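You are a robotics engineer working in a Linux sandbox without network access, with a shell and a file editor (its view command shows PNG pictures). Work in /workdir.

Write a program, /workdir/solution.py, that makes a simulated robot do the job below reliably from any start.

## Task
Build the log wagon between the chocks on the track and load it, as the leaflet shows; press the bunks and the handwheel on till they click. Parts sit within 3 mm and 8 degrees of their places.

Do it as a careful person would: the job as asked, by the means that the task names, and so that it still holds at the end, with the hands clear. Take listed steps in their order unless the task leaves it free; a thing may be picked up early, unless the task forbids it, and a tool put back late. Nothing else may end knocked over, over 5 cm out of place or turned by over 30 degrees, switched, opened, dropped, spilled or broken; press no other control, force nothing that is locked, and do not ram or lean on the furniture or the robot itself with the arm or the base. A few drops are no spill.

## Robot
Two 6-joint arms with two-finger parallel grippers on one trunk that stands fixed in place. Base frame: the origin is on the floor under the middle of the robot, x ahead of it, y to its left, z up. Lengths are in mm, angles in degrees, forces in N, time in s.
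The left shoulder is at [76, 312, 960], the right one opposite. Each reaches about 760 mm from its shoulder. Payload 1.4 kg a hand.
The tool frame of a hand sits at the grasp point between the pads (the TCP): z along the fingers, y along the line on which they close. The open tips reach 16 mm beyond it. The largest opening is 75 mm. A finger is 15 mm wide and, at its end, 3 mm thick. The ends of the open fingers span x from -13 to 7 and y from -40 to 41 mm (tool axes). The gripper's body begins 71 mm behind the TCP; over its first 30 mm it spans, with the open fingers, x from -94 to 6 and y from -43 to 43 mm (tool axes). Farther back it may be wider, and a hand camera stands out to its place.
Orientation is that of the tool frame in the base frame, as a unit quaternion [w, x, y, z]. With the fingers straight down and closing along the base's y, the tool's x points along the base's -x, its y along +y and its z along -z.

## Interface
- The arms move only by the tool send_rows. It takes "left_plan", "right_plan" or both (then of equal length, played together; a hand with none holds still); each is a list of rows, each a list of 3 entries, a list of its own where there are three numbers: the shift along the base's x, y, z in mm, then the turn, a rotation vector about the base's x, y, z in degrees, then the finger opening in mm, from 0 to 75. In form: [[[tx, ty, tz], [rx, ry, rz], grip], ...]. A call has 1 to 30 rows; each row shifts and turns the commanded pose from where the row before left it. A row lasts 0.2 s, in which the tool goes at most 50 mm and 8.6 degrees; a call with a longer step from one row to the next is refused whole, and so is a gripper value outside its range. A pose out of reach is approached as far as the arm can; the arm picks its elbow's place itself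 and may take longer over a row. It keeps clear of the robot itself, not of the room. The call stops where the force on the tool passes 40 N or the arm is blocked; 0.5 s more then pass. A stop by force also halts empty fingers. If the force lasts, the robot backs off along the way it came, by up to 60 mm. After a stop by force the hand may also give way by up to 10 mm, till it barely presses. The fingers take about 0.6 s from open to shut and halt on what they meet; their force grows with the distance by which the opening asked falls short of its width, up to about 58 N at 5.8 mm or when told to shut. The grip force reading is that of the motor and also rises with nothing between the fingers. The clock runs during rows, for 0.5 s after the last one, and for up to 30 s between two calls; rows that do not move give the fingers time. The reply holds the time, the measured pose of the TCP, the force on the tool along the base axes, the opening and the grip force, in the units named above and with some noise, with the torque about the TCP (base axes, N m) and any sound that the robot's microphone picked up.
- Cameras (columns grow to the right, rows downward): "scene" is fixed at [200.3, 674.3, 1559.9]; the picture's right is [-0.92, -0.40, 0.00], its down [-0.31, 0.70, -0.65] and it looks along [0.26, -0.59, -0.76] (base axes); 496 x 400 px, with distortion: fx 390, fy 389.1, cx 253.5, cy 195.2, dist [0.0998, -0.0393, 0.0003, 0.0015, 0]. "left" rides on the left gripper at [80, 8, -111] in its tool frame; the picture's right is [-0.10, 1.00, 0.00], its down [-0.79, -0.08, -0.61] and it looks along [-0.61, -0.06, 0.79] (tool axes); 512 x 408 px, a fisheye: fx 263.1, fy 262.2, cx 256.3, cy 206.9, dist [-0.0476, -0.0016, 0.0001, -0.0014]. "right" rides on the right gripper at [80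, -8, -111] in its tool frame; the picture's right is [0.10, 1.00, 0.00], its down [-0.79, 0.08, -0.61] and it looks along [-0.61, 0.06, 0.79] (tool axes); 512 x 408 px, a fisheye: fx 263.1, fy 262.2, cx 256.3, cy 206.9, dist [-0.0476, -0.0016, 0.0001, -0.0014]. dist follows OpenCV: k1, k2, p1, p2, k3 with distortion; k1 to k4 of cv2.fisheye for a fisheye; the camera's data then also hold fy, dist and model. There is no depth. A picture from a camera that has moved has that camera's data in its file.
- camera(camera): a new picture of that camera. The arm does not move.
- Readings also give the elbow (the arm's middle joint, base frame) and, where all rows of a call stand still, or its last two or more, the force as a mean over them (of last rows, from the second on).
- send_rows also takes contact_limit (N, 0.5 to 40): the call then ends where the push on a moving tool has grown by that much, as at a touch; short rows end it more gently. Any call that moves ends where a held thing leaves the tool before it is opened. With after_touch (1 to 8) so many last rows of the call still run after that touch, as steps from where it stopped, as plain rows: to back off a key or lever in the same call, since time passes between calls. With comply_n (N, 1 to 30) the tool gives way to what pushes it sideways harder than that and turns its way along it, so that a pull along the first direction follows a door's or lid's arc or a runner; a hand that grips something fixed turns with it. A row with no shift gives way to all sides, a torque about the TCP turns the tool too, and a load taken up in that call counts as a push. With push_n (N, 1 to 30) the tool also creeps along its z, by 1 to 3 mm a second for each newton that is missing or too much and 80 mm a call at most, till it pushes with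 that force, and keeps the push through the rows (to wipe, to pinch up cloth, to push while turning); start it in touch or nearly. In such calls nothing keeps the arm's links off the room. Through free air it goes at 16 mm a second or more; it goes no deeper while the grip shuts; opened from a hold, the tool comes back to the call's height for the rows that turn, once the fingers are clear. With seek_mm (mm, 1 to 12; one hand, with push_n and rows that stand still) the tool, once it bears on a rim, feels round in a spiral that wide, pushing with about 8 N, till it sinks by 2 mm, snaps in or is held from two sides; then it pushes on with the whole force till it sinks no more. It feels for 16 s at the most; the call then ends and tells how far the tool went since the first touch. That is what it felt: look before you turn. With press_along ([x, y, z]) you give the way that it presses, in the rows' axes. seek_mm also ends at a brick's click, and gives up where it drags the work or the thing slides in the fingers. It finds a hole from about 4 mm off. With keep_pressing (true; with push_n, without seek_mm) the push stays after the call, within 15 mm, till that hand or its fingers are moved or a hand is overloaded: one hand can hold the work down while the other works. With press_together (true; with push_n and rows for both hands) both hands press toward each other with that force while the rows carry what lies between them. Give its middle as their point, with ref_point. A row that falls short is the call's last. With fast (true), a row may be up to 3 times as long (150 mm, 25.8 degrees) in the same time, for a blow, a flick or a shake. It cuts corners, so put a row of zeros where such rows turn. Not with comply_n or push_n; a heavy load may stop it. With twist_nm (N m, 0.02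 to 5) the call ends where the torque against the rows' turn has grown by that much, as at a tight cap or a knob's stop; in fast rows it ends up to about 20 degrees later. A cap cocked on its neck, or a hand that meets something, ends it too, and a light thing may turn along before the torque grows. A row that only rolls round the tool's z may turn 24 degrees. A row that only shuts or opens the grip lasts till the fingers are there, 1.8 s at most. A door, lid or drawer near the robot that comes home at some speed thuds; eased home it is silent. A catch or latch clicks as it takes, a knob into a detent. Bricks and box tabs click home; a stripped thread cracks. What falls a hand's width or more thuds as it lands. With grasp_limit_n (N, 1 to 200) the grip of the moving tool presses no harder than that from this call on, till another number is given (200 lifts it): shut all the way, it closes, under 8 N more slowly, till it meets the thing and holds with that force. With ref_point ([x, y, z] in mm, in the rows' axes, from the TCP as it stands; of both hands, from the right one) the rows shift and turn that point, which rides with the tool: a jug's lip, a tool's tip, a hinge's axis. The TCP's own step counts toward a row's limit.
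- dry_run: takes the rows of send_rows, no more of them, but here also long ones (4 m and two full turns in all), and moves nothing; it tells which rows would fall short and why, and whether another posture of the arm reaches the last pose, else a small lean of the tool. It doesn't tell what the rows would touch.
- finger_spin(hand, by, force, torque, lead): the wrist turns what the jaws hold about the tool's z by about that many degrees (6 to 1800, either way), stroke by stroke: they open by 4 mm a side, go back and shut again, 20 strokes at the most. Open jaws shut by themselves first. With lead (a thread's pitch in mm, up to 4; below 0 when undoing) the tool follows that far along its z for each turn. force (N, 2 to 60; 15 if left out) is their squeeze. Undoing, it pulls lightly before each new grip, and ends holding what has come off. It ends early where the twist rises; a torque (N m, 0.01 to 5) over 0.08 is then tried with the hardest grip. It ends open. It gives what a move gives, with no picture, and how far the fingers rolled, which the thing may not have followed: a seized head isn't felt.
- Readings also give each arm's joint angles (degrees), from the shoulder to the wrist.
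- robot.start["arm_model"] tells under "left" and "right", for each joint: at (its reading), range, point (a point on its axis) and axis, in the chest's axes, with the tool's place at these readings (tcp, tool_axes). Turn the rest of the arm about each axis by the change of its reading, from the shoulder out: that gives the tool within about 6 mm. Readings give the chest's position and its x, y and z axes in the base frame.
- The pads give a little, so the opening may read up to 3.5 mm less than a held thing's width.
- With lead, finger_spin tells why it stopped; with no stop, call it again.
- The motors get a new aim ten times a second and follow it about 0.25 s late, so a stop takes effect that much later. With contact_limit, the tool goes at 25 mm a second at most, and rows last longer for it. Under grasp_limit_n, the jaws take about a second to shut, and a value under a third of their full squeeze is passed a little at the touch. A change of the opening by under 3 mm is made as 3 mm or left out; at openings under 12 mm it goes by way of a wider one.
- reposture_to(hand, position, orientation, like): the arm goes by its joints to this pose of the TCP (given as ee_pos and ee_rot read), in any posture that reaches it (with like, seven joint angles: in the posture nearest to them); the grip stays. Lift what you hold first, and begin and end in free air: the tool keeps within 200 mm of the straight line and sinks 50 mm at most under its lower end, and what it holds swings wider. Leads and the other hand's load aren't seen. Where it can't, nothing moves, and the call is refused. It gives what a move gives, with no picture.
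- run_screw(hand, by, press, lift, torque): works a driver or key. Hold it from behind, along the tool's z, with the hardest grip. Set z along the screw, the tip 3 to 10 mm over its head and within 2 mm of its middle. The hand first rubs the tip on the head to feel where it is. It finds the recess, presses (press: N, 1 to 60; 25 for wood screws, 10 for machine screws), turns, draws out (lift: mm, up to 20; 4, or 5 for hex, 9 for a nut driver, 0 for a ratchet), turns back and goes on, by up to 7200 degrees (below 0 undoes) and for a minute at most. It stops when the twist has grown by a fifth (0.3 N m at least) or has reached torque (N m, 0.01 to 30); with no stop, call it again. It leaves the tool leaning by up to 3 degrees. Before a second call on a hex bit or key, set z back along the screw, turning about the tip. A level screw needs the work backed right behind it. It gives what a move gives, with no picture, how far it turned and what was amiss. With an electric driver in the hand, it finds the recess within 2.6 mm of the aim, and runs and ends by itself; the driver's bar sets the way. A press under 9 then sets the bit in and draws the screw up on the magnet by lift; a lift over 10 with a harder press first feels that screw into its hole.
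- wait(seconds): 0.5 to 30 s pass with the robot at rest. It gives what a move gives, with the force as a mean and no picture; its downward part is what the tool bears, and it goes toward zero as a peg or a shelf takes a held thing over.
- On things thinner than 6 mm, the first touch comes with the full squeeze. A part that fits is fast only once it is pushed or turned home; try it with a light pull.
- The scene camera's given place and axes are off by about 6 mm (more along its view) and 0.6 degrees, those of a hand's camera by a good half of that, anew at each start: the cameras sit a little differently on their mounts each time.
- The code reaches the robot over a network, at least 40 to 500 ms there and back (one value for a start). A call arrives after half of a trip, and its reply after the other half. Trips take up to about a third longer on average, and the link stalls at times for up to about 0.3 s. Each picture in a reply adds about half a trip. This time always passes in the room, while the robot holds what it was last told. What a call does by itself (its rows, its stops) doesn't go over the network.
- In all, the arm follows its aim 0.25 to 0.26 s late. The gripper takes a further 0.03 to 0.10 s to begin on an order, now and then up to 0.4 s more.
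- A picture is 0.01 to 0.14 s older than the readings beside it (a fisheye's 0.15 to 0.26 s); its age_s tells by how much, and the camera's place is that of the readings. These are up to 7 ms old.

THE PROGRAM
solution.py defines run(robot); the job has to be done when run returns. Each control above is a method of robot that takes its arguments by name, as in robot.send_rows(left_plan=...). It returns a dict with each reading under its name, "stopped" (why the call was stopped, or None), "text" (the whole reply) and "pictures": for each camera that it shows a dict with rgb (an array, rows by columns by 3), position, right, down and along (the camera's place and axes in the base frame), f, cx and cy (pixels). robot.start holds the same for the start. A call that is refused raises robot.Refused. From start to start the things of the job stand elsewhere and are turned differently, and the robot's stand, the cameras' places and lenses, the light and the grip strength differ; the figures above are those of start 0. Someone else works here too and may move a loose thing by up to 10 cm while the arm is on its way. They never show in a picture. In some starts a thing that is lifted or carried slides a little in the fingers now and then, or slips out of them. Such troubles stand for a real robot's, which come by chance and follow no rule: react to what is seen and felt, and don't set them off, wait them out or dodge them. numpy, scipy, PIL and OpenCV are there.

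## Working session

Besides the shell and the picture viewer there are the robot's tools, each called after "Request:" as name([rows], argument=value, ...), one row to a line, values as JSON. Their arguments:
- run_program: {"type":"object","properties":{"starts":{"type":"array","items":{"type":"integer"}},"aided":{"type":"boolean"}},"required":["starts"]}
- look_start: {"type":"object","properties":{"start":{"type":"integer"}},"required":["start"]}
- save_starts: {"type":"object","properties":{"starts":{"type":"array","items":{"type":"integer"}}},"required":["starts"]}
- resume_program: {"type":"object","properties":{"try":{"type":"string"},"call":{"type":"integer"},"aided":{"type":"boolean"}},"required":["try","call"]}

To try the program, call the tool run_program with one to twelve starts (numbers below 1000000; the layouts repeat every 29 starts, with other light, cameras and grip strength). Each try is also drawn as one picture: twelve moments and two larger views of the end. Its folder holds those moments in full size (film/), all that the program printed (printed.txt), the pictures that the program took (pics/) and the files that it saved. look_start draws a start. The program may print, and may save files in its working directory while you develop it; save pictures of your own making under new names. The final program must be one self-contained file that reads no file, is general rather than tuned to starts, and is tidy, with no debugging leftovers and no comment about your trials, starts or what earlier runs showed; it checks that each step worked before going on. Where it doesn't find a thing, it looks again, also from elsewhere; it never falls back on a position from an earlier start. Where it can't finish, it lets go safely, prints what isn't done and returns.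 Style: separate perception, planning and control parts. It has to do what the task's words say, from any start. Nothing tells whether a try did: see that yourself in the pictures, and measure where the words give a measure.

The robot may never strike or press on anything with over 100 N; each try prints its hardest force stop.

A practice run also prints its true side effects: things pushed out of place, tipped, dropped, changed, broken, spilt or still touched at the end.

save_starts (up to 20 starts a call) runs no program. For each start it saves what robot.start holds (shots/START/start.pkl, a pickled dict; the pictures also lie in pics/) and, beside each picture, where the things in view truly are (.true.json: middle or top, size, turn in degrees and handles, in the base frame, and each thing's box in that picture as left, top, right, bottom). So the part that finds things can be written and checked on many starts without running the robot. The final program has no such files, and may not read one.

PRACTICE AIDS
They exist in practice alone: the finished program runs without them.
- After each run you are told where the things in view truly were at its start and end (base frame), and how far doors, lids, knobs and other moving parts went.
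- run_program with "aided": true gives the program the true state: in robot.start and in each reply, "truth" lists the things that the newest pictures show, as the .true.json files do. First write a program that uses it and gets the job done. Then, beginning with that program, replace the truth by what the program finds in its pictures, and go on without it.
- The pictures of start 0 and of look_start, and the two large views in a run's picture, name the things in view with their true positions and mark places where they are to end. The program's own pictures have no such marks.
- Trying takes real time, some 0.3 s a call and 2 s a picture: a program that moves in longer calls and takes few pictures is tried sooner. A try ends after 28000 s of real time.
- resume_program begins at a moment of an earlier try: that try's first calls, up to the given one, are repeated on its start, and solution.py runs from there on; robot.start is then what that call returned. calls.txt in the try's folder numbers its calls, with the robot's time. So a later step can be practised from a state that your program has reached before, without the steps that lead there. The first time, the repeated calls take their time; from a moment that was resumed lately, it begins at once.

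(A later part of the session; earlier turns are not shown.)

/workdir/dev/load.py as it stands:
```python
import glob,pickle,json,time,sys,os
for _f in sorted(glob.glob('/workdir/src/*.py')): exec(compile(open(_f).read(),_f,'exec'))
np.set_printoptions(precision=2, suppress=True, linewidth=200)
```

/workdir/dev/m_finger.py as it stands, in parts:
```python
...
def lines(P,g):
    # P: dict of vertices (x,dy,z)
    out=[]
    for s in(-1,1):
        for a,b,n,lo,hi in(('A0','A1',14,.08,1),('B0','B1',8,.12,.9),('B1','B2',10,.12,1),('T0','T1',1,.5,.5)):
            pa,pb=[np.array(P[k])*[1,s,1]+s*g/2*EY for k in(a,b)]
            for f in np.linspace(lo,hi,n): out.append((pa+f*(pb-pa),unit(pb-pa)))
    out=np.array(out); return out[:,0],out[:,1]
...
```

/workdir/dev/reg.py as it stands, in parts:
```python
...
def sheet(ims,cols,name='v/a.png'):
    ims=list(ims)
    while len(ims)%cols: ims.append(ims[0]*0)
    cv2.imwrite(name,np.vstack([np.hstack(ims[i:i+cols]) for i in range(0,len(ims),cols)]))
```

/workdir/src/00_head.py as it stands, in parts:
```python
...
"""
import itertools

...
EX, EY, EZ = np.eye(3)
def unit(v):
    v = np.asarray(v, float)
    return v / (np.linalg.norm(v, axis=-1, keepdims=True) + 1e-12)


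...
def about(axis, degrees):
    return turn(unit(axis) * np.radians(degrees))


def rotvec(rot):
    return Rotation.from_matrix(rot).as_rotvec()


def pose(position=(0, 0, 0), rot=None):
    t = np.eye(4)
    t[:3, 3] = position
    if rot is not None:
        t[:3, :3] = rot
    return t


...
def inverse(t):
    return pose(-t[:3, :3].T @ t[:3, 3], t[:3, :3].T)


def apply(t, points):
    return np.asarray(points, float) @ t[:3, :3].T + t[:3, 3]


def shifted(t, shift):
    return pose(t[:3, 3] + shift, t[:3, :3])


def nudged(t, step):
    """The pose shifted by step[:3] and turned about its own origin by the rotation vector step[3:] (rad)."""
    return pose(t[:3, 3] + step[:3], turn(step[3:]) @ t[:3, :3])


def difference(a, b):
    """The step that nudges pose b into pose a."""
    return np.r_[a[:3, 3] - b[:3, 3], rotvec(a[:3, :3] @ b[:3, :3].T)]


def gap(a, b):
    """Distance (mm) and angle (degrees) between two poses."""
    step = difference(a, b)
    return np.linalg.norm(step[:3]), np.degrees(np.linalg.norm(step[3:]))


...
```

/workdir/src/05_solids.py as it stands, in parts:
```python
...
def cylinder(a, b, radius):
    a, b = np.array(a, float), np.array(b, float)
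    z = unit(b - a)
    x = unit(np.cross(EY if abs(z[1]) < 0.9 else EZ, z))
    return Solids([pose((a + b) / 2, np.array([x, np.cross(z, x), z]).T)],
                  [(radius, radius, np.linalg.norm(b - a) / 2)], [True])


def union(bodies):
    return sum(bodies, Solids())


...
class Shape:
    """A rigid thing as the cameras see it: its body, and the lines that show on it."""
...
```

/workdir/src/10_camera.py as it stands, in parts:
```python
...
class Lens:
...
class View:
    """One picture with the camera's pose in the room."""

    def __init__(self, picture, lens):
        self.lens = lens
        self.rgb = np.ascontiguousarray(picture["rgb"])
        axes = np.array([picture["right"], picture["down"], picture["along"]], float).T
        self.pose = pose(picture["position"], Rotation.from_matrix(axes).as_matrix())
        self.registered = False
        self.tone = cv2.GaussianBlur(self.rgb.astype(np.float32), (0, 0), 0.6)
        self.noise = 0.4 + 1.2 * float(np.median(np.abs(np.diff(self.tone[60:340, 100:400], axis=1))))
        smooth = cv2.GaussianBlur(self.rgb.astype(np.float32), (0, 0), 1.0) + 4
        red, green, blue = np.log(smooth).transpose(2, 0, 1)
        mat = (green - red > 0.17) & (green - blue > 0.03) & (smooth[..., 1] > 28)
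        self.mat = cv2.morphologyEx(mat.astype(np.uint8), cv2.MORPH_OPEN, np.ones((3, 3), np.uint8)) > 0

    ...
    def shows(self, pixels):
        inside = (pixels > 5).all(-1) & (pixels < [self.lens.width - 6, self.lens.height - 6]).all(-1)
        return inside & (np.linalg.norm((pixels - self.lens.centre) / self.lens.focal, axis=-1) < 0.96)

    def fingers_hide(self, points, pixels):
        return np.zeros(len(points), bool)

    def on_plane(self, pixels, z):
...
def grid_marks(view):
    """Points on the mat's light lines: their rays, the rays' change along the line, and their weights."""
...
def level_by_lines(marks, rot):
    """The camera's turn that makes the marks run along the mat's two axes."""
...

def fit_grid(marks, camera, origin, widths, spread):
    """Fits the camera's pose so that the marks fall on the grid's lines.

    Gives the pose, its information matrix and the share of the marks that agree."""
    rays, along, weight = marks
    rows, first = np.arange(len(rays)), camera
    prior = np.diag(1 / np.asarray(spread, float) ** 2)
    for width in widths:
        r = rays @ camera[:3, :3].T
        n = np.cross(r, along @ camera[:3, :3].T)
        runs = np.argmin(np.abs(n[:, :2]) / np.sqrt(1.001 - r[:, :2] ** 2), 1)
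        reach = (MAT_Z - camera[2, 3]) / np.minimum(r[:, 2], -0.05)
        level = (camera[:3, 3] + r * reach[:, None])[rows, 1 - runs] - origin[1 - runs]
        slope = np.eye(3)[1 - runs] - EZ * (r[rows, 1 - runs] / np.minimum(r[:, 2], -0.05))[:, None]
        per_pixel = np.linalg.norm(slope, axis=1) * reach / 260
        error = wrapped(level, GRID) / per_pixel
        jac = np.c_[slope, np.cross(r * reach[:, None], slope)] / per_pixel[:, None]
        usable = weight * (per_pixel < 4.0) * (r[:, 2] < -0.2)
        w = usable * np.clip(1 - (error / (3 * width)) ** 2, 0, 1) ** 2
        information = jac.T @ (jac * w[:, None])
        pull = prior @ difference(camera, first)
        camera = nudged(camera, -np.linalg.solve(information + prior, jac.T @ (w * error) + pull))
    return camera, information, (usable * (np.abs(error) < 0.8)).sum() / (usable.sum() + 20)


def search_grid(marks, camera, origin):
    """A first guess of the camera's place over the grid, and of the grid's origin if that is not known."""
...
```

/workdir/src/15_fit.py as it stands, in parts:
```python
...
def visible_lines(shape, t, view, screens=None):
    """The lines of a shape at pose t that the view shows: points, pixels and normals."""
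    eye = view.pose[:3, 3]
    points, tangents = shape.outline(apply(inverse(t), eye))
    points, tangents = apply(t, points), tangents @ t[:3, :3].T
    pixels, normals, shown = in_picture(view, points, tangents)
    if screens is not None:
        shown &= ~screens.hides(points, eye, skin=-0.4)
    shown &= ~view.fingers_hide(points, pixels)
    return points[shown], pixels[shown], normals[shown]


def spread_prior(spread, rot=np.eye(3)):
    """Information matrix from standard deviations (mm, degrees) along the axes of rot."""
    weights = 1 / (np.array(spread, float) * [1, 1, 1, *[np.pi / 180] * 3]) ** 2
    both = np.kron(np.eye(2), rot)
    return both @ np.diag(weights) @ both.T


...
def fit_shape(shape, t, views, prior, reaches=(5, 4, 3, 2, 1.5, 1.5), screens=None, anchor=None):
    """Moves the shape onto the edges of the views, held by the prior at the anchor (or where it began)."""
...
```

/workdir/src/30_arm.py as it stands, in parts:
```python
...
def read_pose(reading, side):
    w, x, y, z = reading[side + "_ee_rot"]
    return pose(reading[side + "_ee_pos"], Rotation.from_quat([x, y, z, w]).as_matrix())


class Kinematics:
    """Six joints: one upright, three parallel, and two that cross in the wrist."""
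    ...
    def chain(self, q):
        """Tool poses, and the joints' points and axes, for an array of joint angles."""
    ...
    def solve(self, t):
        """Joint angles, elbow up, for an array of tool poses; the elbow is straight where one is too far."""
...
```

```bash
cd /workdir && cat > /tmp/a.py <<'E'
exec(open('dev/load.py').read())
T=json.load(open(glob.glob('shots/4/pics/*scene.true.json')[0])); print(T)
for i in (8,10,26,28,3,22):
    T={}
    for f in glob.glob(f'shots/{i}/pics/*.true.json'):
        d=json.load(open(f))
        for x in d['things'] if isinstance(d,dict) else d: T[(x['name'],tuple(x['centre']))]=x
    print(i,[(n,p,x.get('yaw'),x.get('tilt')) for (n,p),x in sorted(T.items()) if 'bunk' in n or 'wheelset' in n])
E
python /tmp/a.py | cut -c1-2500; ls runs/005_start4/pics | wc -l; python - <<'E'
import pickle
L=pickle.load(open('/workdir/runs/005_start4/log.pkl','rb'))
print([(i,t) for i,(t,r) in enumerate(L) if r['pictures']])
print([k for k in L[3][1]], L[3][1].get('truth','')[:2])
E
```

```text
{'time_s': 0.0, 'things': [{'name': 'wheelset', 'centre': [292.0, -56.0, 764.0], 'size': [36.0, 76.0, 36.0], 'yaw': 33.0, 'tilt': 25, 'foot_top_z': [733.0, 794.0], 'box': [292, 174, 306, 203]}, {'name': 'wheelset', 'centre': [310.0, -160.0, 768.0], 'size': [36.0, 76.0, 36.0], 'yaw': -88.0, 'tilt': 0, 'foot_top_z': [750.0, 787.0]}, {'name': 'wagon frame', 'centre': [401.0, 402.0, 785.0], 'size': [248.0, 76.0, 71.0], 'yaw': -5.0, 'tilt': 0, 'foot_top_z': [750.0, 821.0], 'box': [47, 254, 179, 368]}, {'name': 'knuckle coupler', 'centre': [426.0, 312.0, 756.0], 'size': [40.0, 18.0, 12.0], 'yaw': -95.0, 'tilt': 0, 'foot_top_z': [750.0, 762.0], 'box': [129, 267, 151, 289]}, {'name': 'knuckle coupler', 'centre': [490.0, 286.0, 756.0], 'size': [40.0, 18.0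, 12.0], 'yaw': -42.0, 'tilt': 0, 'foot_top_z': [750.0, 762.0], 'box': [118, 245, 131, 265]}, {'name': 'stake', 'centre': [272.0, 325.0, 783.0], 'size': [8.0, 8.0, 60.0], 'yaw': -95.0, 'tilt': 0, 'foot_top_z': [753.0, 813.0], 'box': [205, 295, 211, 319]}, {'name': 'stake', 'centre': [309.0, 321.0, 783.0], 'size': [8.0, 8.0, 60.0], 'yaw': -95.0, 'tilt': 0, 'foot_top_z': [753.0, 813.0], 'box': [187, 284, 194, 308]}, {'name': 'stake', 'centre': [346.0, 318.0, 783.0], 'size': [8.0, 8.0, 60.0], 'yaw': -95.0, 'tilt': 0, 'foot_top_z': [753.0, 813.0], 'box': [169, 273, 178, 297]}, {'name': 'stake', 'centre': [383.0, 315.0, 783.0], 'size': [8.0, 8.0, 60.0], 'yaw': -95.0, 'tilt': 0, 'foot_top_z': [753.0, 813.0], 'box': [153, 263, 161, 288]}, {'name': 'log', 'centre': [506.0, -169.0, 765.0], 'size': [150.0, 30.0, 30.0], 'yaw': -88.0, 'tilt': 0, 'foot_top_z': [750.0, 780.0], 'box': [228, 118, 264, 157]}, {'name': 'log', 'centre': [450.0, -170.0, 765.0], 'size': [150.0, 30.0, 30.0], 'yaw': -88.0, 'tilt': 0, 'foot_top_z': [750.0, 780.0], 'box': [244, 124, 283, 163]}, {'name': 'log', 'centre': [394.0, -172.0, 765.0], 'size': [150.0, 30.0, 30.0], 'yaw': -88.0, 'tilt': 0, 'foot_top_z': [750.0, 781.0], 'box': [265, 132, 295, 170]}, {'name': 'log bunk', 'centre': [272.0, -230.0, 757.0], 'size': [18.0, 88.0, 14.0], 'yaw': 98.0, 'tilt': 0, 'foot_top_z': [750.0, 764.0], 'box': [357, 153, 361, 162]}, {'name': 'log bunk', 'centre': [313.0, -292.0, 755.0], 'size': [18.0, 88.0, 14.0], 'yaw': 78.0, 'tilt': 19, 'foot_top_z': [742.0, 767.0]}, {'name': 'brake handwheel', 'centre': [627.0, 332.0, 748.0], 'size': [24.0, 26.0, 13.0], 'yaw': -155.0, 'tilt': 0, 'foot_top_z': [742.0, 755.0], 'box': [43, 239, 58, 250]}, {'name': 'chocked track', 'cent
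8 [('log bunk', (368.0, -389.0, 751.0), -97.0, 90), ('log bunk', (408.0, -308.0, 757.0), -93.0, 0), ('wheelset', (384.0, -173.0, 768.0), -34.0, 0), ('wheelset', (411.0, -254.0, 768.0), -93.0, 0)]
10 [('log bunk', (377.0, -110.0, 751.0), 171.0, 90), ('log bunk', (451.0, -264.0, 757.0), -94.0, 0), ('wheelset', (458.0, -162.0, 768.0), -94.0, 0), ('wheelset', (468.0, -58.0, 764.0), -158.0, 25)]
26 [('log bunk', (239.0, -386.0, 751.0), -173.0, 90), ('log bunk', (329.0, -379.0, 757.0), -4.0, 0), ('wheelset', (289.0, -186.0, 768.0), -127.0, 6), ('wheelset', (313.0, -261.0, 768.0), -90.0, 0)]
28 [('log bunk', (225.0, -327.0, 751.0), 13.0, 90), ('log bunk', (314.0, -350.0, 757.0), -88.0, 0), ('wheelset', (273.0, -214.0, 768.0), 117.0, 0), ('wheelset', (312.0, -296.0, 768.0), -88.0, 0)]
3 [('log bunk', (431.0, -349.0, 755.0), 168.0, 8), ('log bunk', (464.0, -264.0, 757.0), -88.0, 0), ('wheelset', (393.0, -135.0, 764.0), 67.0, 11), ('wheelset', (462.0, -210.0, 768.0), -88.0, 0)]
22 [('log bunk', (362.0, -243.0, 756.0), -26.0, 9), ('log bunk', (391.0, -166.0, 757.0), -92.0, 0), ('wheelset', (347.0, -14.0, 764.0), 155.0, 11), ('wheelset', (393.0, -112.0, 768.0), -92.0, 0)]
28
[(0, 'start'), (3, 'pic'), (5, 'pic'), (7, 'pic'), (9, 'pic'), (11, 'pic'), (13, 'pic'), (18, 'pic'), (20, 'pic'), (22, 'pic'), (24, 'pic'), (26, 'pic')]
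['stopped', 'text', 'taken', 'pictures'] 
```

```bash
cd /workdir && cat >> src/30_arm.py <<'E'


class Calibration:
    """Learns, picture by picture, where an arm's camera truly is when the motors give a reading.

    The state holds the joints' offsets, their sag under gravity, the offset of the mat's coordinates,
    an error of the camera's mount, and a remainder that holds only near the present posture."""

    MASSES = (1.5, 1.0, 0.5, 0.4, 0.7)
    REMAINDER = np.r_[[1.0] * 3, np.radians([0.3] * 3)]
    ORIGIN = slice(12, 15)

    def __init__(self, kinematics):
        self.kinematics, self.mount, self.posture = kinematics, np.eye(4), None
        self.state = np.zeros(27)
        spread = np.r_[1, 1, 1, 3, 2, 2, 0.01, 0.15, 0.2, 0.6, 1.5, 1.0, 20, 20, 2,
                       [0.5] * 3, np.radians([0.5] * 3), self.REMAINDER]
        self.covariance = np.diag(spread ** 2)

    def _gravity(self, tool, points, axes):
        centres = [*(points[1:4] + points[2:5]) / 2, points[5], apply(tool, (-45, 0, -90))]
        return np.array([sum(axes[j] @ np.cross(centres[k] - points[j], -9.81e-3 * self.MASSES[k] * EZ)
                             for k in range(max(j - 1, 0), 5)) for j in range(6)])

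    def _near(self, q):
        return 1.0 if self.posture is None else np.exp(-(np.linalg.norm(q - self.posture) / 45) ** 2)

    def _predict(self, read):
        """The camera's pose at a reading of the tool's pose, and its derivative by the state."""
        q = self.kinematics.solve(read)
        plain = self.kinematics.chain(q)
        load = self._gravity(*plain)
        tool, points, axes = self.kinematics.chain(q + self.state[:6] + self.state[6:12] * load)
        camera = tool @ inverse(plain[0]) @ read @ self.mount @ nudged(np.eye(4), self.state[15:21])
        joints = np.radians(np.c_[np.cross(axes, camera[:3, 3] - points), axes].T)
        jacobian = np.c_[joints, joints * load, np.eye(6, 3), np.kron(np.eye(2), camera[:3, :3]), np.eye(6)]
        return nudged(shifted(camera, self.state[self.ORIGIN]), self._near(q) * self.state[21:]), jacobian

    def tool(self, read):
        return self._predict(read)[0] @ inverse(self.mount)

    def reading_for(self, tool):
        read = tool
        for _ in range(3):
            read = read @ inverse(self.tool(read)) @ tool
        return read

    def expect(self, read):
        """The camera's pose at this reading, with its covariance."""
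        q = self.kinematics.solve(read)
        kept = 0.95 * self._near(q)
        self.state[21:] *= kept / 0.95
        self.covariance[21:] *= kept
        self.covariance[:, 21:] *= kept
        self.covariance[21:, 21:] += np.diag((1 - kept ** 2) * self.REMAINDER ** 2)
        self.posture = q
        camera, jacobian = self._predict(read)
        return camera, jacobian @ self.covariance @ jacobian.T

    def learn(self, read, camera, covariance):
        """Takes in the camera's pose and its covariance, as they are once a picture has been fitted."""
        state, spread = self.state.copy(), self.covariance
        for _ in range(3):
            expected, jacobian = self._predict(read)
            before = jacobian @ spread @ jacobian.T
            gain = spread @ jacobian.T @ np.linalg.inv(before)
            self.state = state + gain @ (difference(camera, expected) + jacobian @ (self.state - state))
        values, vectors = np.linalg.eigh(before - covariance)
        self.covariance = spread - gain @ (vectors * np.maximum(values, 0)) @ vectors.T @ gain.T
E
cat > src/20_parts.py <<'E'
# ======================================================================================================
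# The kit: shapes of the things, and their places on the wagon
# ======================================================================================================

BOARD_Z = 8.0
AXLE_X = 52.0
AXLE_Z = 42.0
SEAT_Z = 9.5
DECK_Z = 41.0
STAFF = (98.0, -26.0)
SIDES = (-1, 1)


def both_ways(half):
    return -half, half


def track_shape():
    parts = [box(both_ways(140), both_ways(55), (0, 10.5))]
    parts += [box(28.1 * (k - 4.5) + np.array([-6, 6]), both_ways(46), (9, 14)) for k in range(10)]
    for side in SIDES:
        rail = 24 * side + np.array([-1.4, 1.4])
        parts.append(box(both_ways(140), rail, (13, 26)))
        parts += [box(a * AXLE_X + b * np.array([14.3, 19]), rail, (25, 32)) for a in SIDES for b in SIDES]
    return Shape(union(parts), 5.0)


def frame_shape():
    parts = [box(both_ways(93), both_ways(7), (29.5, DECK_Z)), cylinder((*STAFF, 40), (*STAFF, 71), 2.5)]
    for s in SIDES:
        parts += [box(both_ways(93), (30 * s, 38 * s), (29.5, DECK_Z)), box((92 * s, 104 * s), both_ways(38), (23, DECK_Z)),
                  box((43 * s, 61 * s), both_ways(31), (29.5, DECK_Z)), box((48 * s, 56 * s), both_ways(12), (40, 49)),
                  box((100 * s, 124 * s), both_ways(10), (20, 23.01)), box((110.3 * s, 117.7 * s), both_ways(3.7), (22, 29))]
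        for r in SIDES:
            parts.append(box((41 * s, 63 * s), (30 * r, 37 * r), (SEAT_Z + 3, 30)))
            parts += [box(AXLE_X * s + k * np.array([3.5, 11]), (30 * r, 37 * r), (0, 14)) for k in SIDES]
    return Shape(union(parts), 3.5)


def wheelset_shape():
    parts = [cylinder((0, -38, 0), (0, 38, 0), 3)]
    for s in SIDES:
        parts += [cylinder((0, a * s, 0), (0, b * s, 0), r) for a, b, r in ((20.3, 21.2, 18), (21, 27.6, 16), (27, 29.5, 5))]
    return Shape(union(parts), 3.0)


def coupler_shape():
    return Shape(union([box((-19.6, -2.6), both_ways(8.8), (0, 9.9)), box((-4, 8), both_ways(3.9), (1, 8.3)),
                        box((7.2, 12.5), both_ways(7.6), (1, 11.8)), box((12, 19.8), (2.5, 7.6), (1, 11.8)),
                        box((16.7, 19.8), (-2.6, 3.5), (1, 11.8))]), 1.8)


def handwheel_shape():
    hub = cylinder((0, 0, 0), (0, 0, 12.5), 4.4)
    return Shape(hub + cylinder((0, 0, 9), (0, 0, 11.5), 13), 2.0)


def bunk_shape():
    holes = [((0, 35 * s, 14), 3.15, EZ) for s in SIDES]
    return Shape(box(both_ways(9), both_ways(44), (0, 14)), 3.0, rings=holes)


def stake_shape():
    return Shape(cylinder((0, 0, 9), (0, 0, 60), 3.9) + cylinder((0, 0, 0), (0, 0, 10), 2.8), 2.0)


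def log_shape():
    return Shape(cylinder((-75, 0, 0), (75, 0, 0), 15), 4.0)


def frame_board_shape():
    return Shape(box(both_ways(90), both_ways(145), (0, BOARD_Z)) + box((39.6, 57.5), (-138, 5), (7, 20)), 6.0)


def log_board_shape():
    return Shape(box(both_ways(110), both_ways(145), (0, BOARD_Z)), 6.0)
E
cat > src/12_fingers.py <<'E'
class Fingers:
    """The two fingers as their own camera sees them, in the tool's axes."""

    # Straight stretches of a finger's silhouette: two ends as (x, distance from the pad's plane, z), and a count.
    STRETCHES = (((-10.7, -0.1, 9.0), (-30.5, 0.85, -12.2), 14), ((6.7, 3.1, 11.6), (6.4, 6.9, -9.5), 8),
                 ((6.3, 8.9, -15.8), (6.4, 19.8, -42.2), 10), ((5.9, 1.1, 15.5), (5.9, 1.4, 15.5), 2))
    # The finger's section at several z: the x of its slanted edge, and its thickness.
    Z = (-62.0, -52.0, -42.0, -27.0, -12.0, 11.0, 16.0)
    BACK = (-95.0, -95.0, -77.0, -50.0, -31.0, -9.5, -4.5)
    THICK = (26.0, 24.0, 20.0, 13.6, 7.4, 3.2, 2.4)
    FRONT = 6.5

    def __init__(self, opening):
        self.opening = opening

    def outline(self, eye):
        points, tangents = [], []
        for side, (a, b, count) in itertools.product((-1, 1), self.STRETCHES):
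            a, b = (np.array([x, side * (y + self.opening / 2), z]) for x, y, z in (a, b))
            points.append(np.linspace(a, b, count))
            tangents.append(np.tile(unit(b - a), (count, 1)))
        return np.concatenate(points), np.concatenate(tangents)

    def hide(self, points, eye, margin=1.2):
        """Whether the fingers or the gripper's body stand between the eye and each point."""
        hidden = np.zeros(len(points), bool)
        if not len(points):
            return hidden
        sight = points - eye
        with np.errstate(divide="ignore", invalid="ignore"):
            shares = [(self.FRONT - eye[0]) / sight[:, 0]]
            shares += [(side * (self.opening / 2 + 0.3) - eye[1]) / sight[:, 1] for side in (-1, 1)]
            for k, share in enumerate(shares):
                x, y, z = (eye + share[:, None] * sight).T
                ahead = (share > 0) & (share < 1)
                pad = margin if k == 0 else 0.0
                off = np.abs(y) - self.opening / 2
                hidden |= (ahead & (z < self.Z[-1] + margin) & (x < self.FRONT + margin) & (off > -pad)
                           & (x > np.interp(z, self.Z, self.BACK) - 3 * margin)
                           & (off < np.interp(z, self.Z, self.THICK) + margin))
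                if k == 0:
                    hidden |= ahead & (z < self.Z[0] + 4) & (np.abs(y) < self.opening / 2 + 40)
        return hidden | (sight[:, 2] < -0.5 * sight[:, 0])


E
python - <<'E'
s=open('/workdir/src/10_camera.py').read()
s=s.replace('''    def __init__(self, picture, lens):
        self.lens = lens
''','''    def __init__(self, picture, lens, opening):
        self.lens, self.fingers = lens, Fingers(opening)
        self.mount, self.covariance = np.eye(4), np.eye(6)
''')
s=s.replace('''        self.registered = False
''','')
s=s.replace('''    def fingers_hide(self, points, pixels):
        return np.zeros(len(points), bool)
''','''    @property
    def tool(self):
        return self.pose @ inverse(self.mount)

    def fingers_hide(self, points):
        return self.fingers.hide(apply(inverse(self.tool), points), self.mount[:3, 3])
''')
s=s.replace('''def fit_grid(marks, camera, origin, widths, spread):
    """Fits the camera's pose so that the marks fall on the grid's lines.

    Gives the pose, its information matrix and the share of the marks that agree."""
    rays, along, weight = marks
    rows, first = np.arange(len(rays)), camera
    prior = np.diag(1 / np.asarray(spread, float) ** 2)
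''','''def fit_grid(marks, camera, origin, widths, expected, prior):
    """Fits the camera's pose so that the marks fall on the grid's lines.

    Gives the pose, the information that the marks add and the share of the marks that agree."""
    rays, along, weight = marks
    rows = np.arange(len(rays))
''').replace("pull = prior @ difference(camera, first)","pull = prior @ difference(camera, expected)")
open('/workdir/src/10_camera.py','w').write(s)
s=open('/workdir/src/15_fit.py').read()
s=s.replace('''    shown &= ~view.fingers_hide(points, pixels)
''','''    if not isinstance(shape, Fingers):
        shown &= ~view.fingers_hide(points)
''')
open('/workdir/src/15_fit.py','w').write(s)
E
cat > /tmp/a.py <<'E'
exec(open('dev/load.py').read()); exec(open('dev/reg.py').read())
L=pickle.load(open('runs/008_start4/log.pkl','rb')); ims=[]
for i,(t,r) in enumerate(L):
    if 'left_ee_pos' in r: last=r
    if t in('open75','open20','open0') and len(ims)<3:
        p=r['pictures']['left']; v=View(p,Lens(p),last['left_opening']); M=inverse(read_pose(last,'left'))@v.pose; v.pose=M
        F=fit_shape(v.fingers,np.eye(4),[v],spread_prior([4,4,4,.3,.3,.3]),(8,6,4,3,2,1.5)); M=inverse(F.pose)@M; print(F.support,F.pose[:3,3])
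        v.pose=v.mount=M
        P=apply(M,v.lens.pixel_rays.reshape(-1,3)*300); m=v.fingers_hide(P).reshape(408,512)|~v.shows(np.stack(np.meshgrid(np.arange(512),np.arange(408)),-1))
        im=v.rgb[:,:,::-1].copy(); im[m,2]+=60; ims.append(im)
sheet(ims,3)
E
python /tmp/a.py
```

```text
0.86491095617977 [-2.71 -0.87 -2.82]
0.8774079415994015 [-2.61 -0.64 -3.05]
0.37176270163268 [-4.97 -1.2  -2.08]
```

View /workdir/v/a.png

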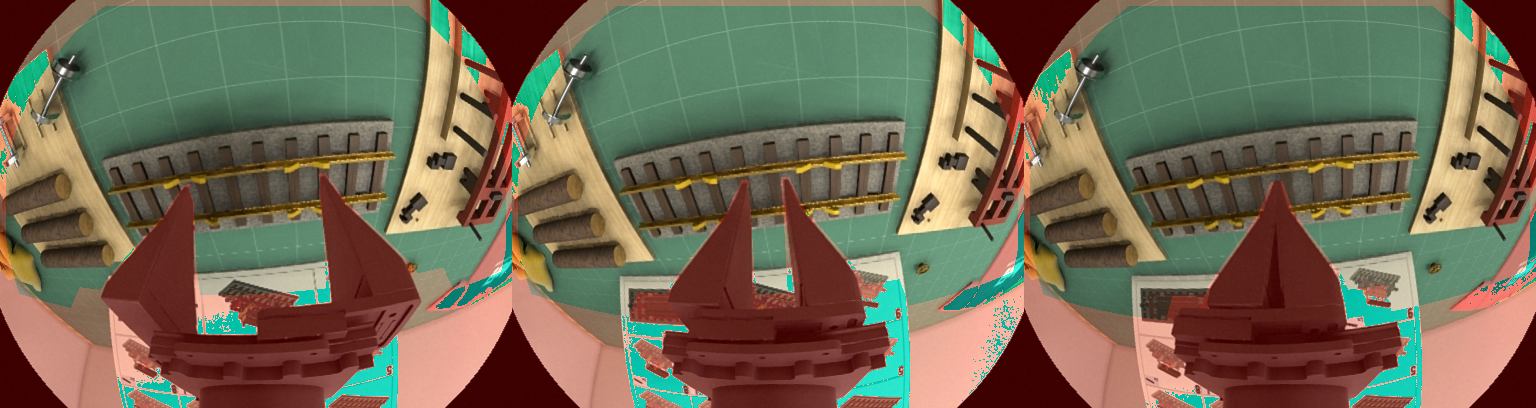

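```bash
cd /workdir && cat > src/40_paths.py <<'E'
# ======================================================================================================
# Planning: room for the arm
# ======================================================================================================

DOWN = np.diag([-1.0, 1.0, -1.0])


def finger_spheres():
    """Rows of (x, distance from the pad's plane, z, radius, margin) that fill a finger."""
    rows, z = [], Fingers.Z[-1] - 1.2
    while z > Fingers.Z[0]:
        radius = np.interp(z, Fingers.Z, Fingers.THICK) / 2
        front, back = Fingers.FRONT - radius, np.interp(z, Fingers.Z, Fingers.BACK) + radius
        margin = np.interp(z, (-40, 8), (2.5, 0.5))
        rows += [(x, radius, z, radius, margin) for x in np.linspace(back, front, int((front - back) / radius / 2) + 2)]
        z -= 1.7 * radius
    return np.array(rows)


FINGER_SPHERES = finger_spheres()


class Arm:
    """An arm as the planner sees it: true joint angles, in the mat's coordinates."""

    def __init__(self, start, side):
        self.side = side
        self.kinematics = Kinematics(start, side)
        self.calibration = Calibration(self.kinematics)

    @property
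    def origin(self):
        return self.calibration.state[Calibration.ORIGIN]

    @property
    def mount(self):
        return self.calibration.mount

    @property
    def base(self):
        return self.kinematics.points[0] + self.origin

    def solve(self, tools):
        return self.kinematics.solve(pose(-self.origin) @ tools)

    def forward(self, q):
        return pose(self.origin) @ self.kinematics.forward(q)

    def spare(self, q):
        return self.kinematics.spare(q - self.calibration.state[:6] * [0, 0, 0, 1, 1, 1])

    def spheres(self, q, opening):
        """Spheres that fill the arm at an array of postures: centres, radii, and the margins they want."""
        tool, points, axes = self.kinematics.chain(q)
        fingers = [FINGER_SPHERES * [1, side, 1, 1, 1] + [0, side * opening / 2, 0, 0, 0] for side in SIDES]
        lens = self.mount[:3, 3]
        body = [(x, y, -80, 13, 2) for x in np.linspace(-82, -6, 4) for y in np.linspace(-34, 34, 5)]
        body += [(-44, 0, z, 33, 4) for z in (-110, -135, -160)] + [(-80, 0, -102, 20, 3)]
        body += [(*p, 6, 3) for p in np.linspace((-5, 0, -125), lens - 12 * self.mount[:3, 2], 7)[:-1]]
        body += [(*lens - 12 * self.mount[:3, 2], 17, 2)]
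        hand = np.concatenate([*fingers, body])
        centres = hand[:, :3] @ tool[..., :3, :3].swapaxes(-1, -2) + tool[..., None, :3, 3]
        links = [points[..., a, :] + share * (points[..., a + 1, :] - points[..., a, :])
                 for a in (1, 2) for share in np.linspace(0.2, 1, 5)]
        links += [points[..., 4, :], points[..., 4, :] - 30 * axes[..., 4, :]]
        return (np.concatenate([centres, np.stack(links, -2)], -2) + self.origin,
                np.r_[hand[:, 3], [44] * 10, 36, 36], np.r_[hand[:, 4], [8] * 12])

    def solids(self, q, opening):
        """The arm as an obstacle for the other one."""
        tool, points, axes = self.kinematics.chain(q)
        wide = opening / 2 + 26
        hand = union([box((-95, 8), both_ways(max(wide, 47)), (-95, -45)), cylinder((-44, 0, -90), (-44, 0, -200), 34),
                      box((-55, 8), both_ways(wide - 6), (-46, -10)), box((-30, 8), both_ways(wide - 19), (-11, 16)),
                      box((-20, 104), self.mount[1, 3] + np.array([-16, 16]), (-138, -100))])
        links = [cylinder(points[k] - 40 * unit(points[k + 1] - points[k]),
                          points[k + 1] + 40 * unit(points[k + 1] - points[k]), 45) for k in (1, 2)]
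        links.append(cylinder(points[4] + 30 * axes[4], points[4] - 70 * axes[4], 36))
        return (hand.at(tool) + union(links)).at(pose(self.origin))

    def clearance(self, q, opening, obstacles, load=None):
        """Room (mm) beyond the margins, for each of a list of postures; load is points in the tool's axes."""
        centres, radii, margins = self.spheres(q, opening)
        need = radii + margins
        if load is not None:
            tools = self.forward(q)
            centres = np.concatenate([centres, load @ tools[:, :3, :3].swapaxes(1, 2) + tools[:, None, :3, 3]], 1)
            need = np.r_[need, np.zeros(len(load))]
        room = np.full(len(q), 30.0)
        low, high = centres.min(0), centres.max(0)
        for group in np.array_split(np.argsort(need), 4):
            a, b = low[group].min(0), high[group].max(0)
            near = obstacles.near((a + b) / 2, np.linalg.norm(b - a) / 2 + need[group].max() + 30)
            distance = near.distance(centres[:, group].reshape(-1, 3)).reshape(len(q), -1)
            room = np.minimum(room, (distance - need[group]).min(1))
        return room


def plan_path(arm, start, goal, opening, obstacles, load=None):
    """Postures that lead from start to goal with room to spare, or None."""
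    ends = np.array([start, goal])
    end_room = arm.clearance(ends, opening, obstacles, load)
    end_points = arm.forward(ends)[:, :3, 3]
    judged = {}

    def free(a, b):
        key = (*a, *b)
        if key not in judged:
            q = np.linspace(a, b, int(np.abs((b - a) * [1, 1, 0.7, 0.5, 0.5, 0.4]).max() / 1.5) + 2)
            away = np.linalg.norm(arm.forward(q)[:, None, :3, 3] - end_points, axis=2)
            need = np.minimum((np.minimum(end_room, 0.5 * end_room) - 0.5 + 0.15 * away).min(1), 14)
            judged[key] = (arm.clearance(q, opening, obstacles, load) >= need).all()
        return judged[key]

    def raised(q):
        lifts = [(0, 0, 0), (-4, -2, 4), (-9, 0, 4), (-16, 5, 4), (-25, 16, 0), (-38, 32, 0), (-55, 50, 0)]
        limits = arm.kinematics.limits
        options = [q + [0, a, b, c, 0, 0] for a, b, c in lifts]
        for option in options[1:]:
            option[1:4] = np.clip(option[1:4], [-15, 35, limits[3, 0] + 8], [120, 135, limits[3, 1] - 8])
        return options

    routes = [[start, a, b, goal] for a in raised(start) for b in raised(goal)]
    routes.sort(key=lambda route: np.linalg.norm(np.diff(route, axis=0), axis=1).sum())
    for route in routes:
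        if free(route[0], route[1]) and free(route[3], route[2]) and free(route[1], route[2]):
            return route[1:]
    return None


def plan_view(arm, target, opening, obstacles, distance, elevation, azimuth=0.0, load=None):
    """A posture from which the camera sees the target from about that way; azimuth 0 is from the shoulder."""
    bearing = np.degrees(np.arctan2(*(target - arm.base)[1::-1]))
    tools, costs = [], []
    for far, lower, aside, off in itertools.product((1.0, 1.2, 1.5, 1.9), (0, 10, 20, 32, -10), (0, -20, 20, -45, 45),
                                                    (12, 22, 32)):
        heading = about(EZ, bearing + azimuth + aside)
        eye = target - far * distance * heading @ about(EY, elevation - lower) @ EX
        camera = heading @ about(EY, elevation - lower - off) @ np.array([EY, EZ, EX]).T
        rot = heading @ about(EY, np.degrees(np.arcsin(-camera[2, 2]) - np.arcsin(arm.mount[2, 2]))) @ DOWN
        tools.append(pose(eye - rot @ arm.mount[:3, 3], rot))
        costs.append(6 * (far - 1) + (lower / 16) ** 2 + (aside / 35) ** 2 + ((off - 22) / 16) ** 2)
    q = arm.solve(np.array(tools))
    for k in np.argsort(costs):
        if arm.spare(q[k]) > 8 and q[k, 2] < 140 and arm.clearance(q[k:k + 1], opening, obstacles, load)[0] > 12:
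            return q[k]
    return None
E
cat > src/50_hand.py <<'E'
# ======================================================================================================
# Control: driving one arm
# ======================================================================================================

class Trouble(Exception):
    """A step did not work."""


class Link:
    """The robot, with its latest readings."""

    def __init__(self, robot):
        self.robot, self.reading = robot, robot.start

    def call(self, name, **arguments):
        try:
            reply = getattr(self.robot, name)(**arguments)
        except self.robot.Refused as refusal:
            raise Trouble(f"{name} was refused: {refusal}") from refusal
        if "left_ee_pos" in reply:
            self.reading = reply
        return reply


class Hand:
    """Moves an arm to true poses. The joints stick, so each is led by as much as it trails."""

    TRAIL = np.array([0.11, 0.28, 0.15, 0.68, 0.58, 0.6])

    def __init__(self, link, side):
        self.link, self.side = link, side
        self.arm = Arm(link.reading, side)
        self.kinematics, self.calibration = self.arm.kinematics, self.arm.calibration
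        self.aim = self.joints
        self.asked_opening = min(self.opening, 75.0)
        self.held = None

    @property
    def read(self):
        return read_pose(self.link.reading, self.side)

    @property
    def joints(self):
        return self.kinematics.solve(self.read)

    @property
    def tool(self):
        return self.calibration.tool(self.read)

    @property
    def posture(self):
        return self.arm.solve(self.tool)

    @property
    def opening(self):
        return self.link.reading[self.side + "_opening"]

    @property
    def force(self):
        return np.array(self.link.reading[self.side + "_wrist_force"])

    def joints_for(self, tool):
        return self.kinematics.solve(self.calibration.reading_for(tool))

    def rows(self, aims):
        """Rows that take the commanded pose through these joint angles."""
        poses = self.kinematics.forward(np.array([self.aim, *aims]))
        steps = [difference(b, a) for a, b in zip(poses, poses[1:])]
        return [[step[:3].tolist(), np.degrees(step[3:]).tolist(), self.asked_opening] for step in steps]

    def send(self, rows, **options):
        return self.link.call("send_rows", **{self.side + "_plan": rows}, **options)

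    def still(self, count=1):
        return [[[0.0] * 3, [0.0] * 3, self.asked_opening]] * count

    def follow(self, path, learn=True, **options):
        """Leads the joints through a list of readings; tells whether nothing stopped them."""
        path, before = np.array(path), self.joints
        steps = np.diff(path, axis=0, prepend=before[None])
        lead, aims = np.clip(self.aim - before, -self.TRAIL, self.TRAIL), []
        for q, step in zip(path, steps):
            share = np.clip(np.abs(step) / (0.25 * self.TRAIL), 0, 1)
            lead = share * np.sign(step) * self.TRAIL + (1 - share) * 0.6 * lead
            aims.append(q + lead)
        low, high = self.kinematics.limits.T
        aims = np.clip(aims, np.maximum(low + 0.5, [-999, -999, self.kinematics.straight + 3, -999, -999, -999]), high - 0.5)
        for first in range(0, len(aims), 29):
            batch = aims[first:first + 29]
            last = first + 29 >= len(aims)
            reply = self.send(self.rows(batch) + self.still(last and not options), **options)
            if reply["stopped"] or "out of reach" in reply["text"]:
                self.aim = self.joints
                return False
            self.aim = batch[-1]
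        if learn:
            now = self.joints
            moved = np.abs(now - before) > 0.3 * self.TRAIL
            expected = np.where(moved & (np.abs(lead) > 0.8 * self.TRAIL), now + lead,
                                np.clip(self.aim, now - self.TRAIL, now + self.TRAIL))
            surprise = gap(self.kinematics.forward(expected), self.kinematics.forward(self.aim))[0]
            self.aim = self.aim + np.interp(surprise, (1.5, 5), (0.4, 0.9)) * (expected - self.aim)
        return True

    def swing(self, route):
        """Goes through true postures by the joints."""
        q = self.posture
        error = self.joints - q
        final = self.joints_for(self.arm.forward(route[-1])) - route[-1]
        path = []
        for goal in route:
            count = 1
            while np.abs(goal - q).max() > 0.01:
                leg = np.linspace(q, goal, count + 1)
                poses = self.kinematics.forward(leg)
                if (np.array([gap(a, b) for a, b in zip(poses, poses[1:])]) < (32, 6.2)).all():
                    path += list(leg[1:])
                    break
                count += 1 + count // 5
            q = goal
        return not path or self.follow(np.array(path) + np.linspace(error, final, len(path) + 1)[1:])

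    def line(self, tool, step=12.0, learn=True, **options):
        """Goes straight to a true pose."""
        first, last = self.read, self.calibration.reading_for(tool)
        length, angle = gap(last, first)
        count = int(max(length / step, angle / 4)) + 1
        poses = [nudged(first, difference(last, first) * (k + 1) / count) for k in range(count)]
        return self.follow(self.kinematics.solve(np.array(poses)), learn, **options)

    def settle(self, tool, tolerance=0.6, point=(0, 0, 10), tries=6):
        """Brings a point of the tool to where it would be at this pose; gives the distance left."""
        for attempt in range(tries + 1):
            now = self.tool
            error = apply(tool, point) - apply(now, point)
            angle = gap(tool, now)[1]
            if attempt == tries or (np.linalg.norm(error) < tolerance and angle < 1.0):
                return np.linalg.norm(error)
            if angle > 0.7:
                self.follow([self.joints_for(tool)])
                continue
            q = self.joints
            read, points, axes = self.kinematics.chain(q)
            lever = np.cross(axes[:3], apply(read, point) - points[:3]).T
            step = np.linalg.solve(lever.T @ lever + 300 * np.eye(3), lever.T @ error)
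            self.follow([q + np.r_[np.degrees(step), 0, 0, 0]])

    def set_opening(self, opening, force=None):
        self.asked_opening = float(np.clip(opening, 0, 75))
        self.send(self.still(2), **({"grasp_limit_n": force} if force else {}))
        return self.opening
E
cat > src/16_register.py <<'E'
# ======================================================================================================
# Perception: placing each picture in the room
# ======================================================================================================

STEADY = np.diag(np.r_[[0.12] * 3, np.radians([0.03] * 3)] ** 2)


def measure_mount(views, nominal):
    """The camera's pose on the gripper, from the fingers' silhouettes; None if they don't show well."""
    fits, prior = [], spread_prior([4, 4, 4, 0.2, 0.2, 0.2])
    in_tool = [copy.copy(view) for view in views]
    for view in in_tool:
        view.pose = nominal
    for across, down in itertools.product((-4, 0, 4), repeat=2):
        first = pose(nominal[:3, :2] @ [across, down])
        fits.append(fit_shape(views[0].fingers, first, in_tool, prior, anchor=np.eye(4)))
    best = max(fits, key=lambda fit: fit.support)
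    return inverse(best.pose) @ nominal if best.support > 0.5 else None


def combined(prior, information):
    """The covariance left by a prior and a picture, no picture being trusted beyond its own steadiness."""
    return np.linalg.inv(prior + np.linalg.solve(np.eye(6) + information @ STEADY, information))


def register(view, expected, covariance, origin):
    """Places the view by the mat's grid, or else where it was expected. Gives the grid's origin, if known."""
    view.pose, view.covariance, view.share = expected, covariance, 0.0
    marks = grid_marks(view)
    if marks is None:
        return origin
    prior, fits = np.linalg.inv(covariance), []
    if origin is not None:
        fits.append((*fit_grid(marks, expected, origin, (4, 3, 2, 1.5, 1, 0.7, 0.5, 0.5), expected, prior), origin))
    if not fits or fits[0][2] < 0.75:
        levelled = level_by_lines(marks, expected[:3, :3])
        for rot in (levelled, *(about(axis, 2.5 * s) @ levelled for axis in (EX, EY) for s in SIDES)):
            twist = rotvec(rot @ expected[:3, :3].T)
            guess = nudged(expected, covariance[:, 3:] @ np.linalg.solve(covariance[3:, 3:], twist))
            guess, corner = search_grid(marks, guess, origin)
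            fits.append((*fit_grid(marks, guess, corner, (4, 3, 2, 1.5, 1, 0.7, 0.5, 0.5), expected, prior), corner))
            if fits[-1][2] > 0.75:
                break
    camera, information, share, corner = max(fits, key=lambda fit: fit[2])
    surprise = difference(camera, expected)
    if share < 0.6 or surprise @ prior @ surprise > 150:
        return origin
    view.pose, view.covariance, view.share = camera, combined(prior, information), share
    return corner
E
sed -i 's/^import itertools/import copy\nimport itertools/' src/00_head.py
sed -i 's/self.mount, self.covariance = np.eye(4), np.eye(6)/self.mount, self.covariance, self.share = np.eye(4), np.eye(6), 0.0/' src/10_camera.py
cat > dev/ex5.py <<'E'
import pickle,time
np.set_printoptions(precision=2, suppress=True, linewidth=200)
class Cell:
    def __init__(s,robot):
        s.link=Link(robot); s.hands={h:Hand(s.link,h) for h in('left','right')}; s.origin=None; s.views=[]; s.lens={}; s.nominal={}; s.f=open('log.txt','w'); s.truth={}
        for h,hand in s.hands.items():
            p=robot.start['pictures'][h]; s.lens[h]=Lens(p); v=View(p,s.lens[h],hand.opening)
            s.nominal[h]=hand.calibration.mount=inverse(hand.read)@v.pose
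    def say(s,*a): print(*a,file=s.f,flush=True)
    def take(s,hand,tag='',mount=False):
        r=s.link.call('camera',camera=hand.side); p=r['pictures'][hand.side]
        v=View(p,s.lens[hand.side],hand.opening)
        for t in r.get('truth',[]): s.truth[(t['name'],tuple(t['centre']))]=t
        if mount:
            m=measure_mount([v],s.nominal[hand.side]); s.say('mount',None if m is None else difference(m,s.nominal[hand.side])[:3])
            if m is not None: hand.calibration.mount=m
        v.mount=hand.calibration.mount
        e,c=hand.calibration.expect(hand.read); s.origin=register(v,e,c,s.origin)
        hand.calibration.learn(hand.read,v.pose,v.covariance)
        d=difference(v.pose,e); d[3:]=np.degrees(d[3:]); sd=np.sqrt(np.diag(c)); sd[3:]=np.degrees(sd[3:])
        s.say(len(s.views),hand.side,tag,'share %.2f'%v.share,'innov',d,'sd',sd,'post',np.sqrt(np.diag(v.covariance))[:3],hand.joints.round())
        s.views.append(dict(picture=p,pose=v.pose,cov=v.covariance,share=v.share,mount=v.mount,opening=hand.opening,side=hand.side,read=hand.read,tag=tag))
        return v
    def go(s,hand,q,obst):
        route=plan_path(hand.arm,hand.posture,q,hand.opening,obst)
        if route is None: s.say('no route',q); return False
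        ok=hand.swing(route); s.say('   swing',ok,gap(hand.tool,hand.arm.forward(q))); return ok
def run(robot):
    c=Cell(robot); L,R=c.hands['left'],c.hands['right']
    try:
        table=box((150,1500),(-900,900),(600,850))+box((570,1500),(-300,330),(600,1050))
        for hand,spots in((L,[(390,200,0,5),(400,90,-15,10),(430,330,10,25)]),(R,[(390,-130,10,5),(400,-20,20,10),(420,-260,0,20)])):
            if hand is R:
                k=Calibration.ORIGIN; R.calibration.state[k]=L.calibration.state[k]; R.calibration.covariance[k,k]=L.calibration.covariance[k,k]+np.eye(3)
            for i,(x,y,yaw,lean) in enumerate(spots):
                c.go(hand,hand.arm.solve(pose((x,y,900),about(EZ,yaw)@about(EY,-lean)@DOWN)),table); c.take(hand,'first',i==0)
        tr=[t for t in c.truth.values() if 'track' in t['name']][0]; xt,yt,_=tr['centre']
        table=box((150,1500),(-900,900),(600,830))+box((-5,170),(-275,175),(0,310)).at(pose((xt+145,yt,742),about(EY,29)))
        for hand,spots in((L,[(-110,260,70,0),(-110,260,55,-50),(10,260,70,0),(170,260,60,0),(170,260,50,40),(0,0,65,0)]),(R,[(-150,-190,70,0),(-150,-310,70,0),(-150,-250,55,55),(-150,-250,55,-55),(30,-280,65,0),(0,0,65,0)])):
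            for dx,dy,el,az in spots:
                q=plan_view(hand.arm,np.array([xt+dx,yt+dy,750.]),75,table,250,el,az)
                if q is None: c.say('no view'); continue
                c.go(hand,q,table); c.take(hand,'spot')
            c.go(hand,np.array([-25 if hand is L else 25,5,104,60,90,0.]),table)
        for hand in(L,R): c.say(hand.side,hand.calibration.state)
    finally:
        pickle.dump(dict(views=c.views,truth=list(c.truth.values()),origin=c.origin,start={k:v for k,v in robot.start.items() if k!='pictures'}),open('views.pkl','wb'))
E
cat > dev/mk.sh <<'E'
#!/bin/bash
cd /workdir; python - "$@" <<'P'
import glob,sys
parts=[open(f).read().strip('\n') for f in sorted(glob.glob('src/*.py'))+sys.argv[1:]]
open('solution.py','w').write('\n\n\n'.join(parts)+'\n')
P
python -m py_compile solution.py && wc -l solution.py
E
chmod +x dev/mk.sh; dev/mk.sh dev/ex5.py
```

```text
1173 solution.py
```

Request:
run_program(starts=[4,7], aided=true)

```text
start 4: the program ran to its end; ended at 61 s after 38 calls; force stops 0; side effects: none; picture: runs/009_start4/film.png
truly, at the start (base frame, mm): wheelset middle [292.0, -56.0, 764.0], turned 33.0 degrees; wheelset middle [310.0, -160.0, 768.0], turned -88.0 degrees; wagon frame middle [401.0, 402.0, 785.0], turned -5.0 degrees; knuckle coupler middle [426.0, 312.0, 756.0], turned -95.0 degrees; knuckle coupler middle [490.0, 286.0, 756.0], turned -42.0 degrees; stake middle [272.0, 325.0, 783.0], turned -95.0 degrees; stake middle [309.0, 321.0, 783.0], turned -95.0 degrees; stake middle [346.0, 318.0, 783.0], turned -95.0 degrees; stake middle [383.0, 315.0, 783.0], turned -95.0 degrees; log middle [506.0, -169.0, 765.0], turned -88.0 degrees; log middle [450.0, -170.0, 765.0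], turned -88.0 degrees; log middle [394.0, -172.0, 765.0], turned -88.0 degrees; log bunk middle [272.0, -230.0, 757.0], turned 98.0 degrees; log bunk middle [313.0, -292.0, 755.0], turned 78.0 degrees; brake handwheel middle [627.0, 332.0, 748.0], turned -155.0 degrees; chocked track middle [435.0, 100.0, 758.0], turned -90.0 degrees
truly, at the end (base frame, mm): wheelset middle [292.0, -56.0, 764.0], turned 33.0 degrees; wheelset middle [310.0, -160.0, 768.0], turned -88.0 degrees; wagon frame middle [401.0, 402.0, 785.0], turned -5.0 degrees; knuckle coupler middle [426.0, 312.0, 756.0], turned -95.0 degrees; knuckle coupler middle [490.0, 286.0, 756.0], turned -42.0 degrees; stake middle [272.0, 325.0, 783.0], turned -95.0 degrees; stake middle [309.0, 321.0, 783.0], turned -95.0 degrees; stake middle [346.0, 318.0, 783.0], turned -95.0 degrees; stake middle [383.0, 315.0, 783.0], turned -95.0 degrees; log middle [506.0, -169.0, 765.0], turned -88.0 degrees; log middle [450.0, -170.0, 765.0], turned -88.0 degrees; log middle [394.0, -172.0, 765.0], turned -88.0 degrees; log bunk middle [272.0, -230.0, 757.0], turned 98.0 degrees; log bunk middle [313.0, -292.0, 755.0], turned 78.0 degrees; brake handwheel middle [627.0, 332.0, 748.0], turned -155.0 degrees; wheel and log board middle [392.0, -172.0, 748.0], turned -88.0 degrees

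start 7: the program ran to its end; ended at 57 s after 38 calls; force stops 0; side effects: none; picture: runs/009_start7/film.png
truly, at the start (base frame, mm): wheelset middle [455.0, -58.0, 768.0], turned -93.0 degrees; wheelset middle [466.0, -119.0, 768.0], turned -88.0 degrees; wagon frame middle [545.0, 455.0, 785.0], turned 0.0 degrees; knuckle coupler middle [574.0, 341.0, 756.0], turned -118.0 degrees; knuckle coupler middle [798.0, 365.0, 748.0], turned -78.0 degrees; stake middle [423.0, 367.0, 783.0], turned -90.0 degrees; stake middle [460.0, 367.0, 783.0], turned -90.0 degrees; stake middle [497.0, 367.0, 783.0], turned -90.0 degrees; stake middle [534.0, 367.0, 783.0], turned -90.0 degrees; log middle [647.0, -142.0, 765.0], turned -93.0 degrees; log middle [591.0, -140.0, 765.0], turned -93.0 degrees; log middle [535.0, -137.0, 765.0], turned -93.0 degrees; log bunk middle [450.0, -174.0, 757.0], turned -93.0 degrees; log bunk middle [448.0, -222.0, 757.0], turned -93.0 degrees; brake handwheel middle [631.0, 375.0, 756.0], turned 55.0 degrees; wheel and log board middle [533.0, -137.0, 748.0], turned -93.0 degrees
truly, at the end (base frame, mm): wheelset middle [455.0, -58.0, 768.0], turned -93.0 degrees; wheelset middle [466.0, -119.0, 768.0], turned -88.0 degrees; wagon frame middle [545.0, 455.0, 785.0], turned 0.0 degrees; knuckle coupler middle [574.0, 341.0, 756.0], turned -118.0 degrees; knuckle coupler middle [798.0, 365.0, 748.0], turned -78.0 degrees; stake middle [423.0, 367.0, 783.0], turned -90.0 degrees; stake middle [460.0, 367.0, 783.0], turned -90.0 degrees; stake middle [497.0, 367.0, 783.0], turned -90.0 degrees; stake middle [534.0, 367.0, 783.0], turned -90.0 degrees; log middle [647.0, -142.0, 765.0], turned -93.0 degrees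; log middle [591.0, -140.0, 765.0], turned -93.0 degrees; log middle [535.0, -137.0, 765.0], turned -93.0 degrees; log bunk middle [450.0, -174.0, 757.0], turned -93.0 degrees; log bunk middle [448.0, -222.0, 757.0], turned -93.0 degrees; brake handwheel middle [631.0, 375.0, 756.0], turned 55.0 degrees; wheel and log board middle [533.0, -137.0, 748.0], turned -93.0 degrees
```

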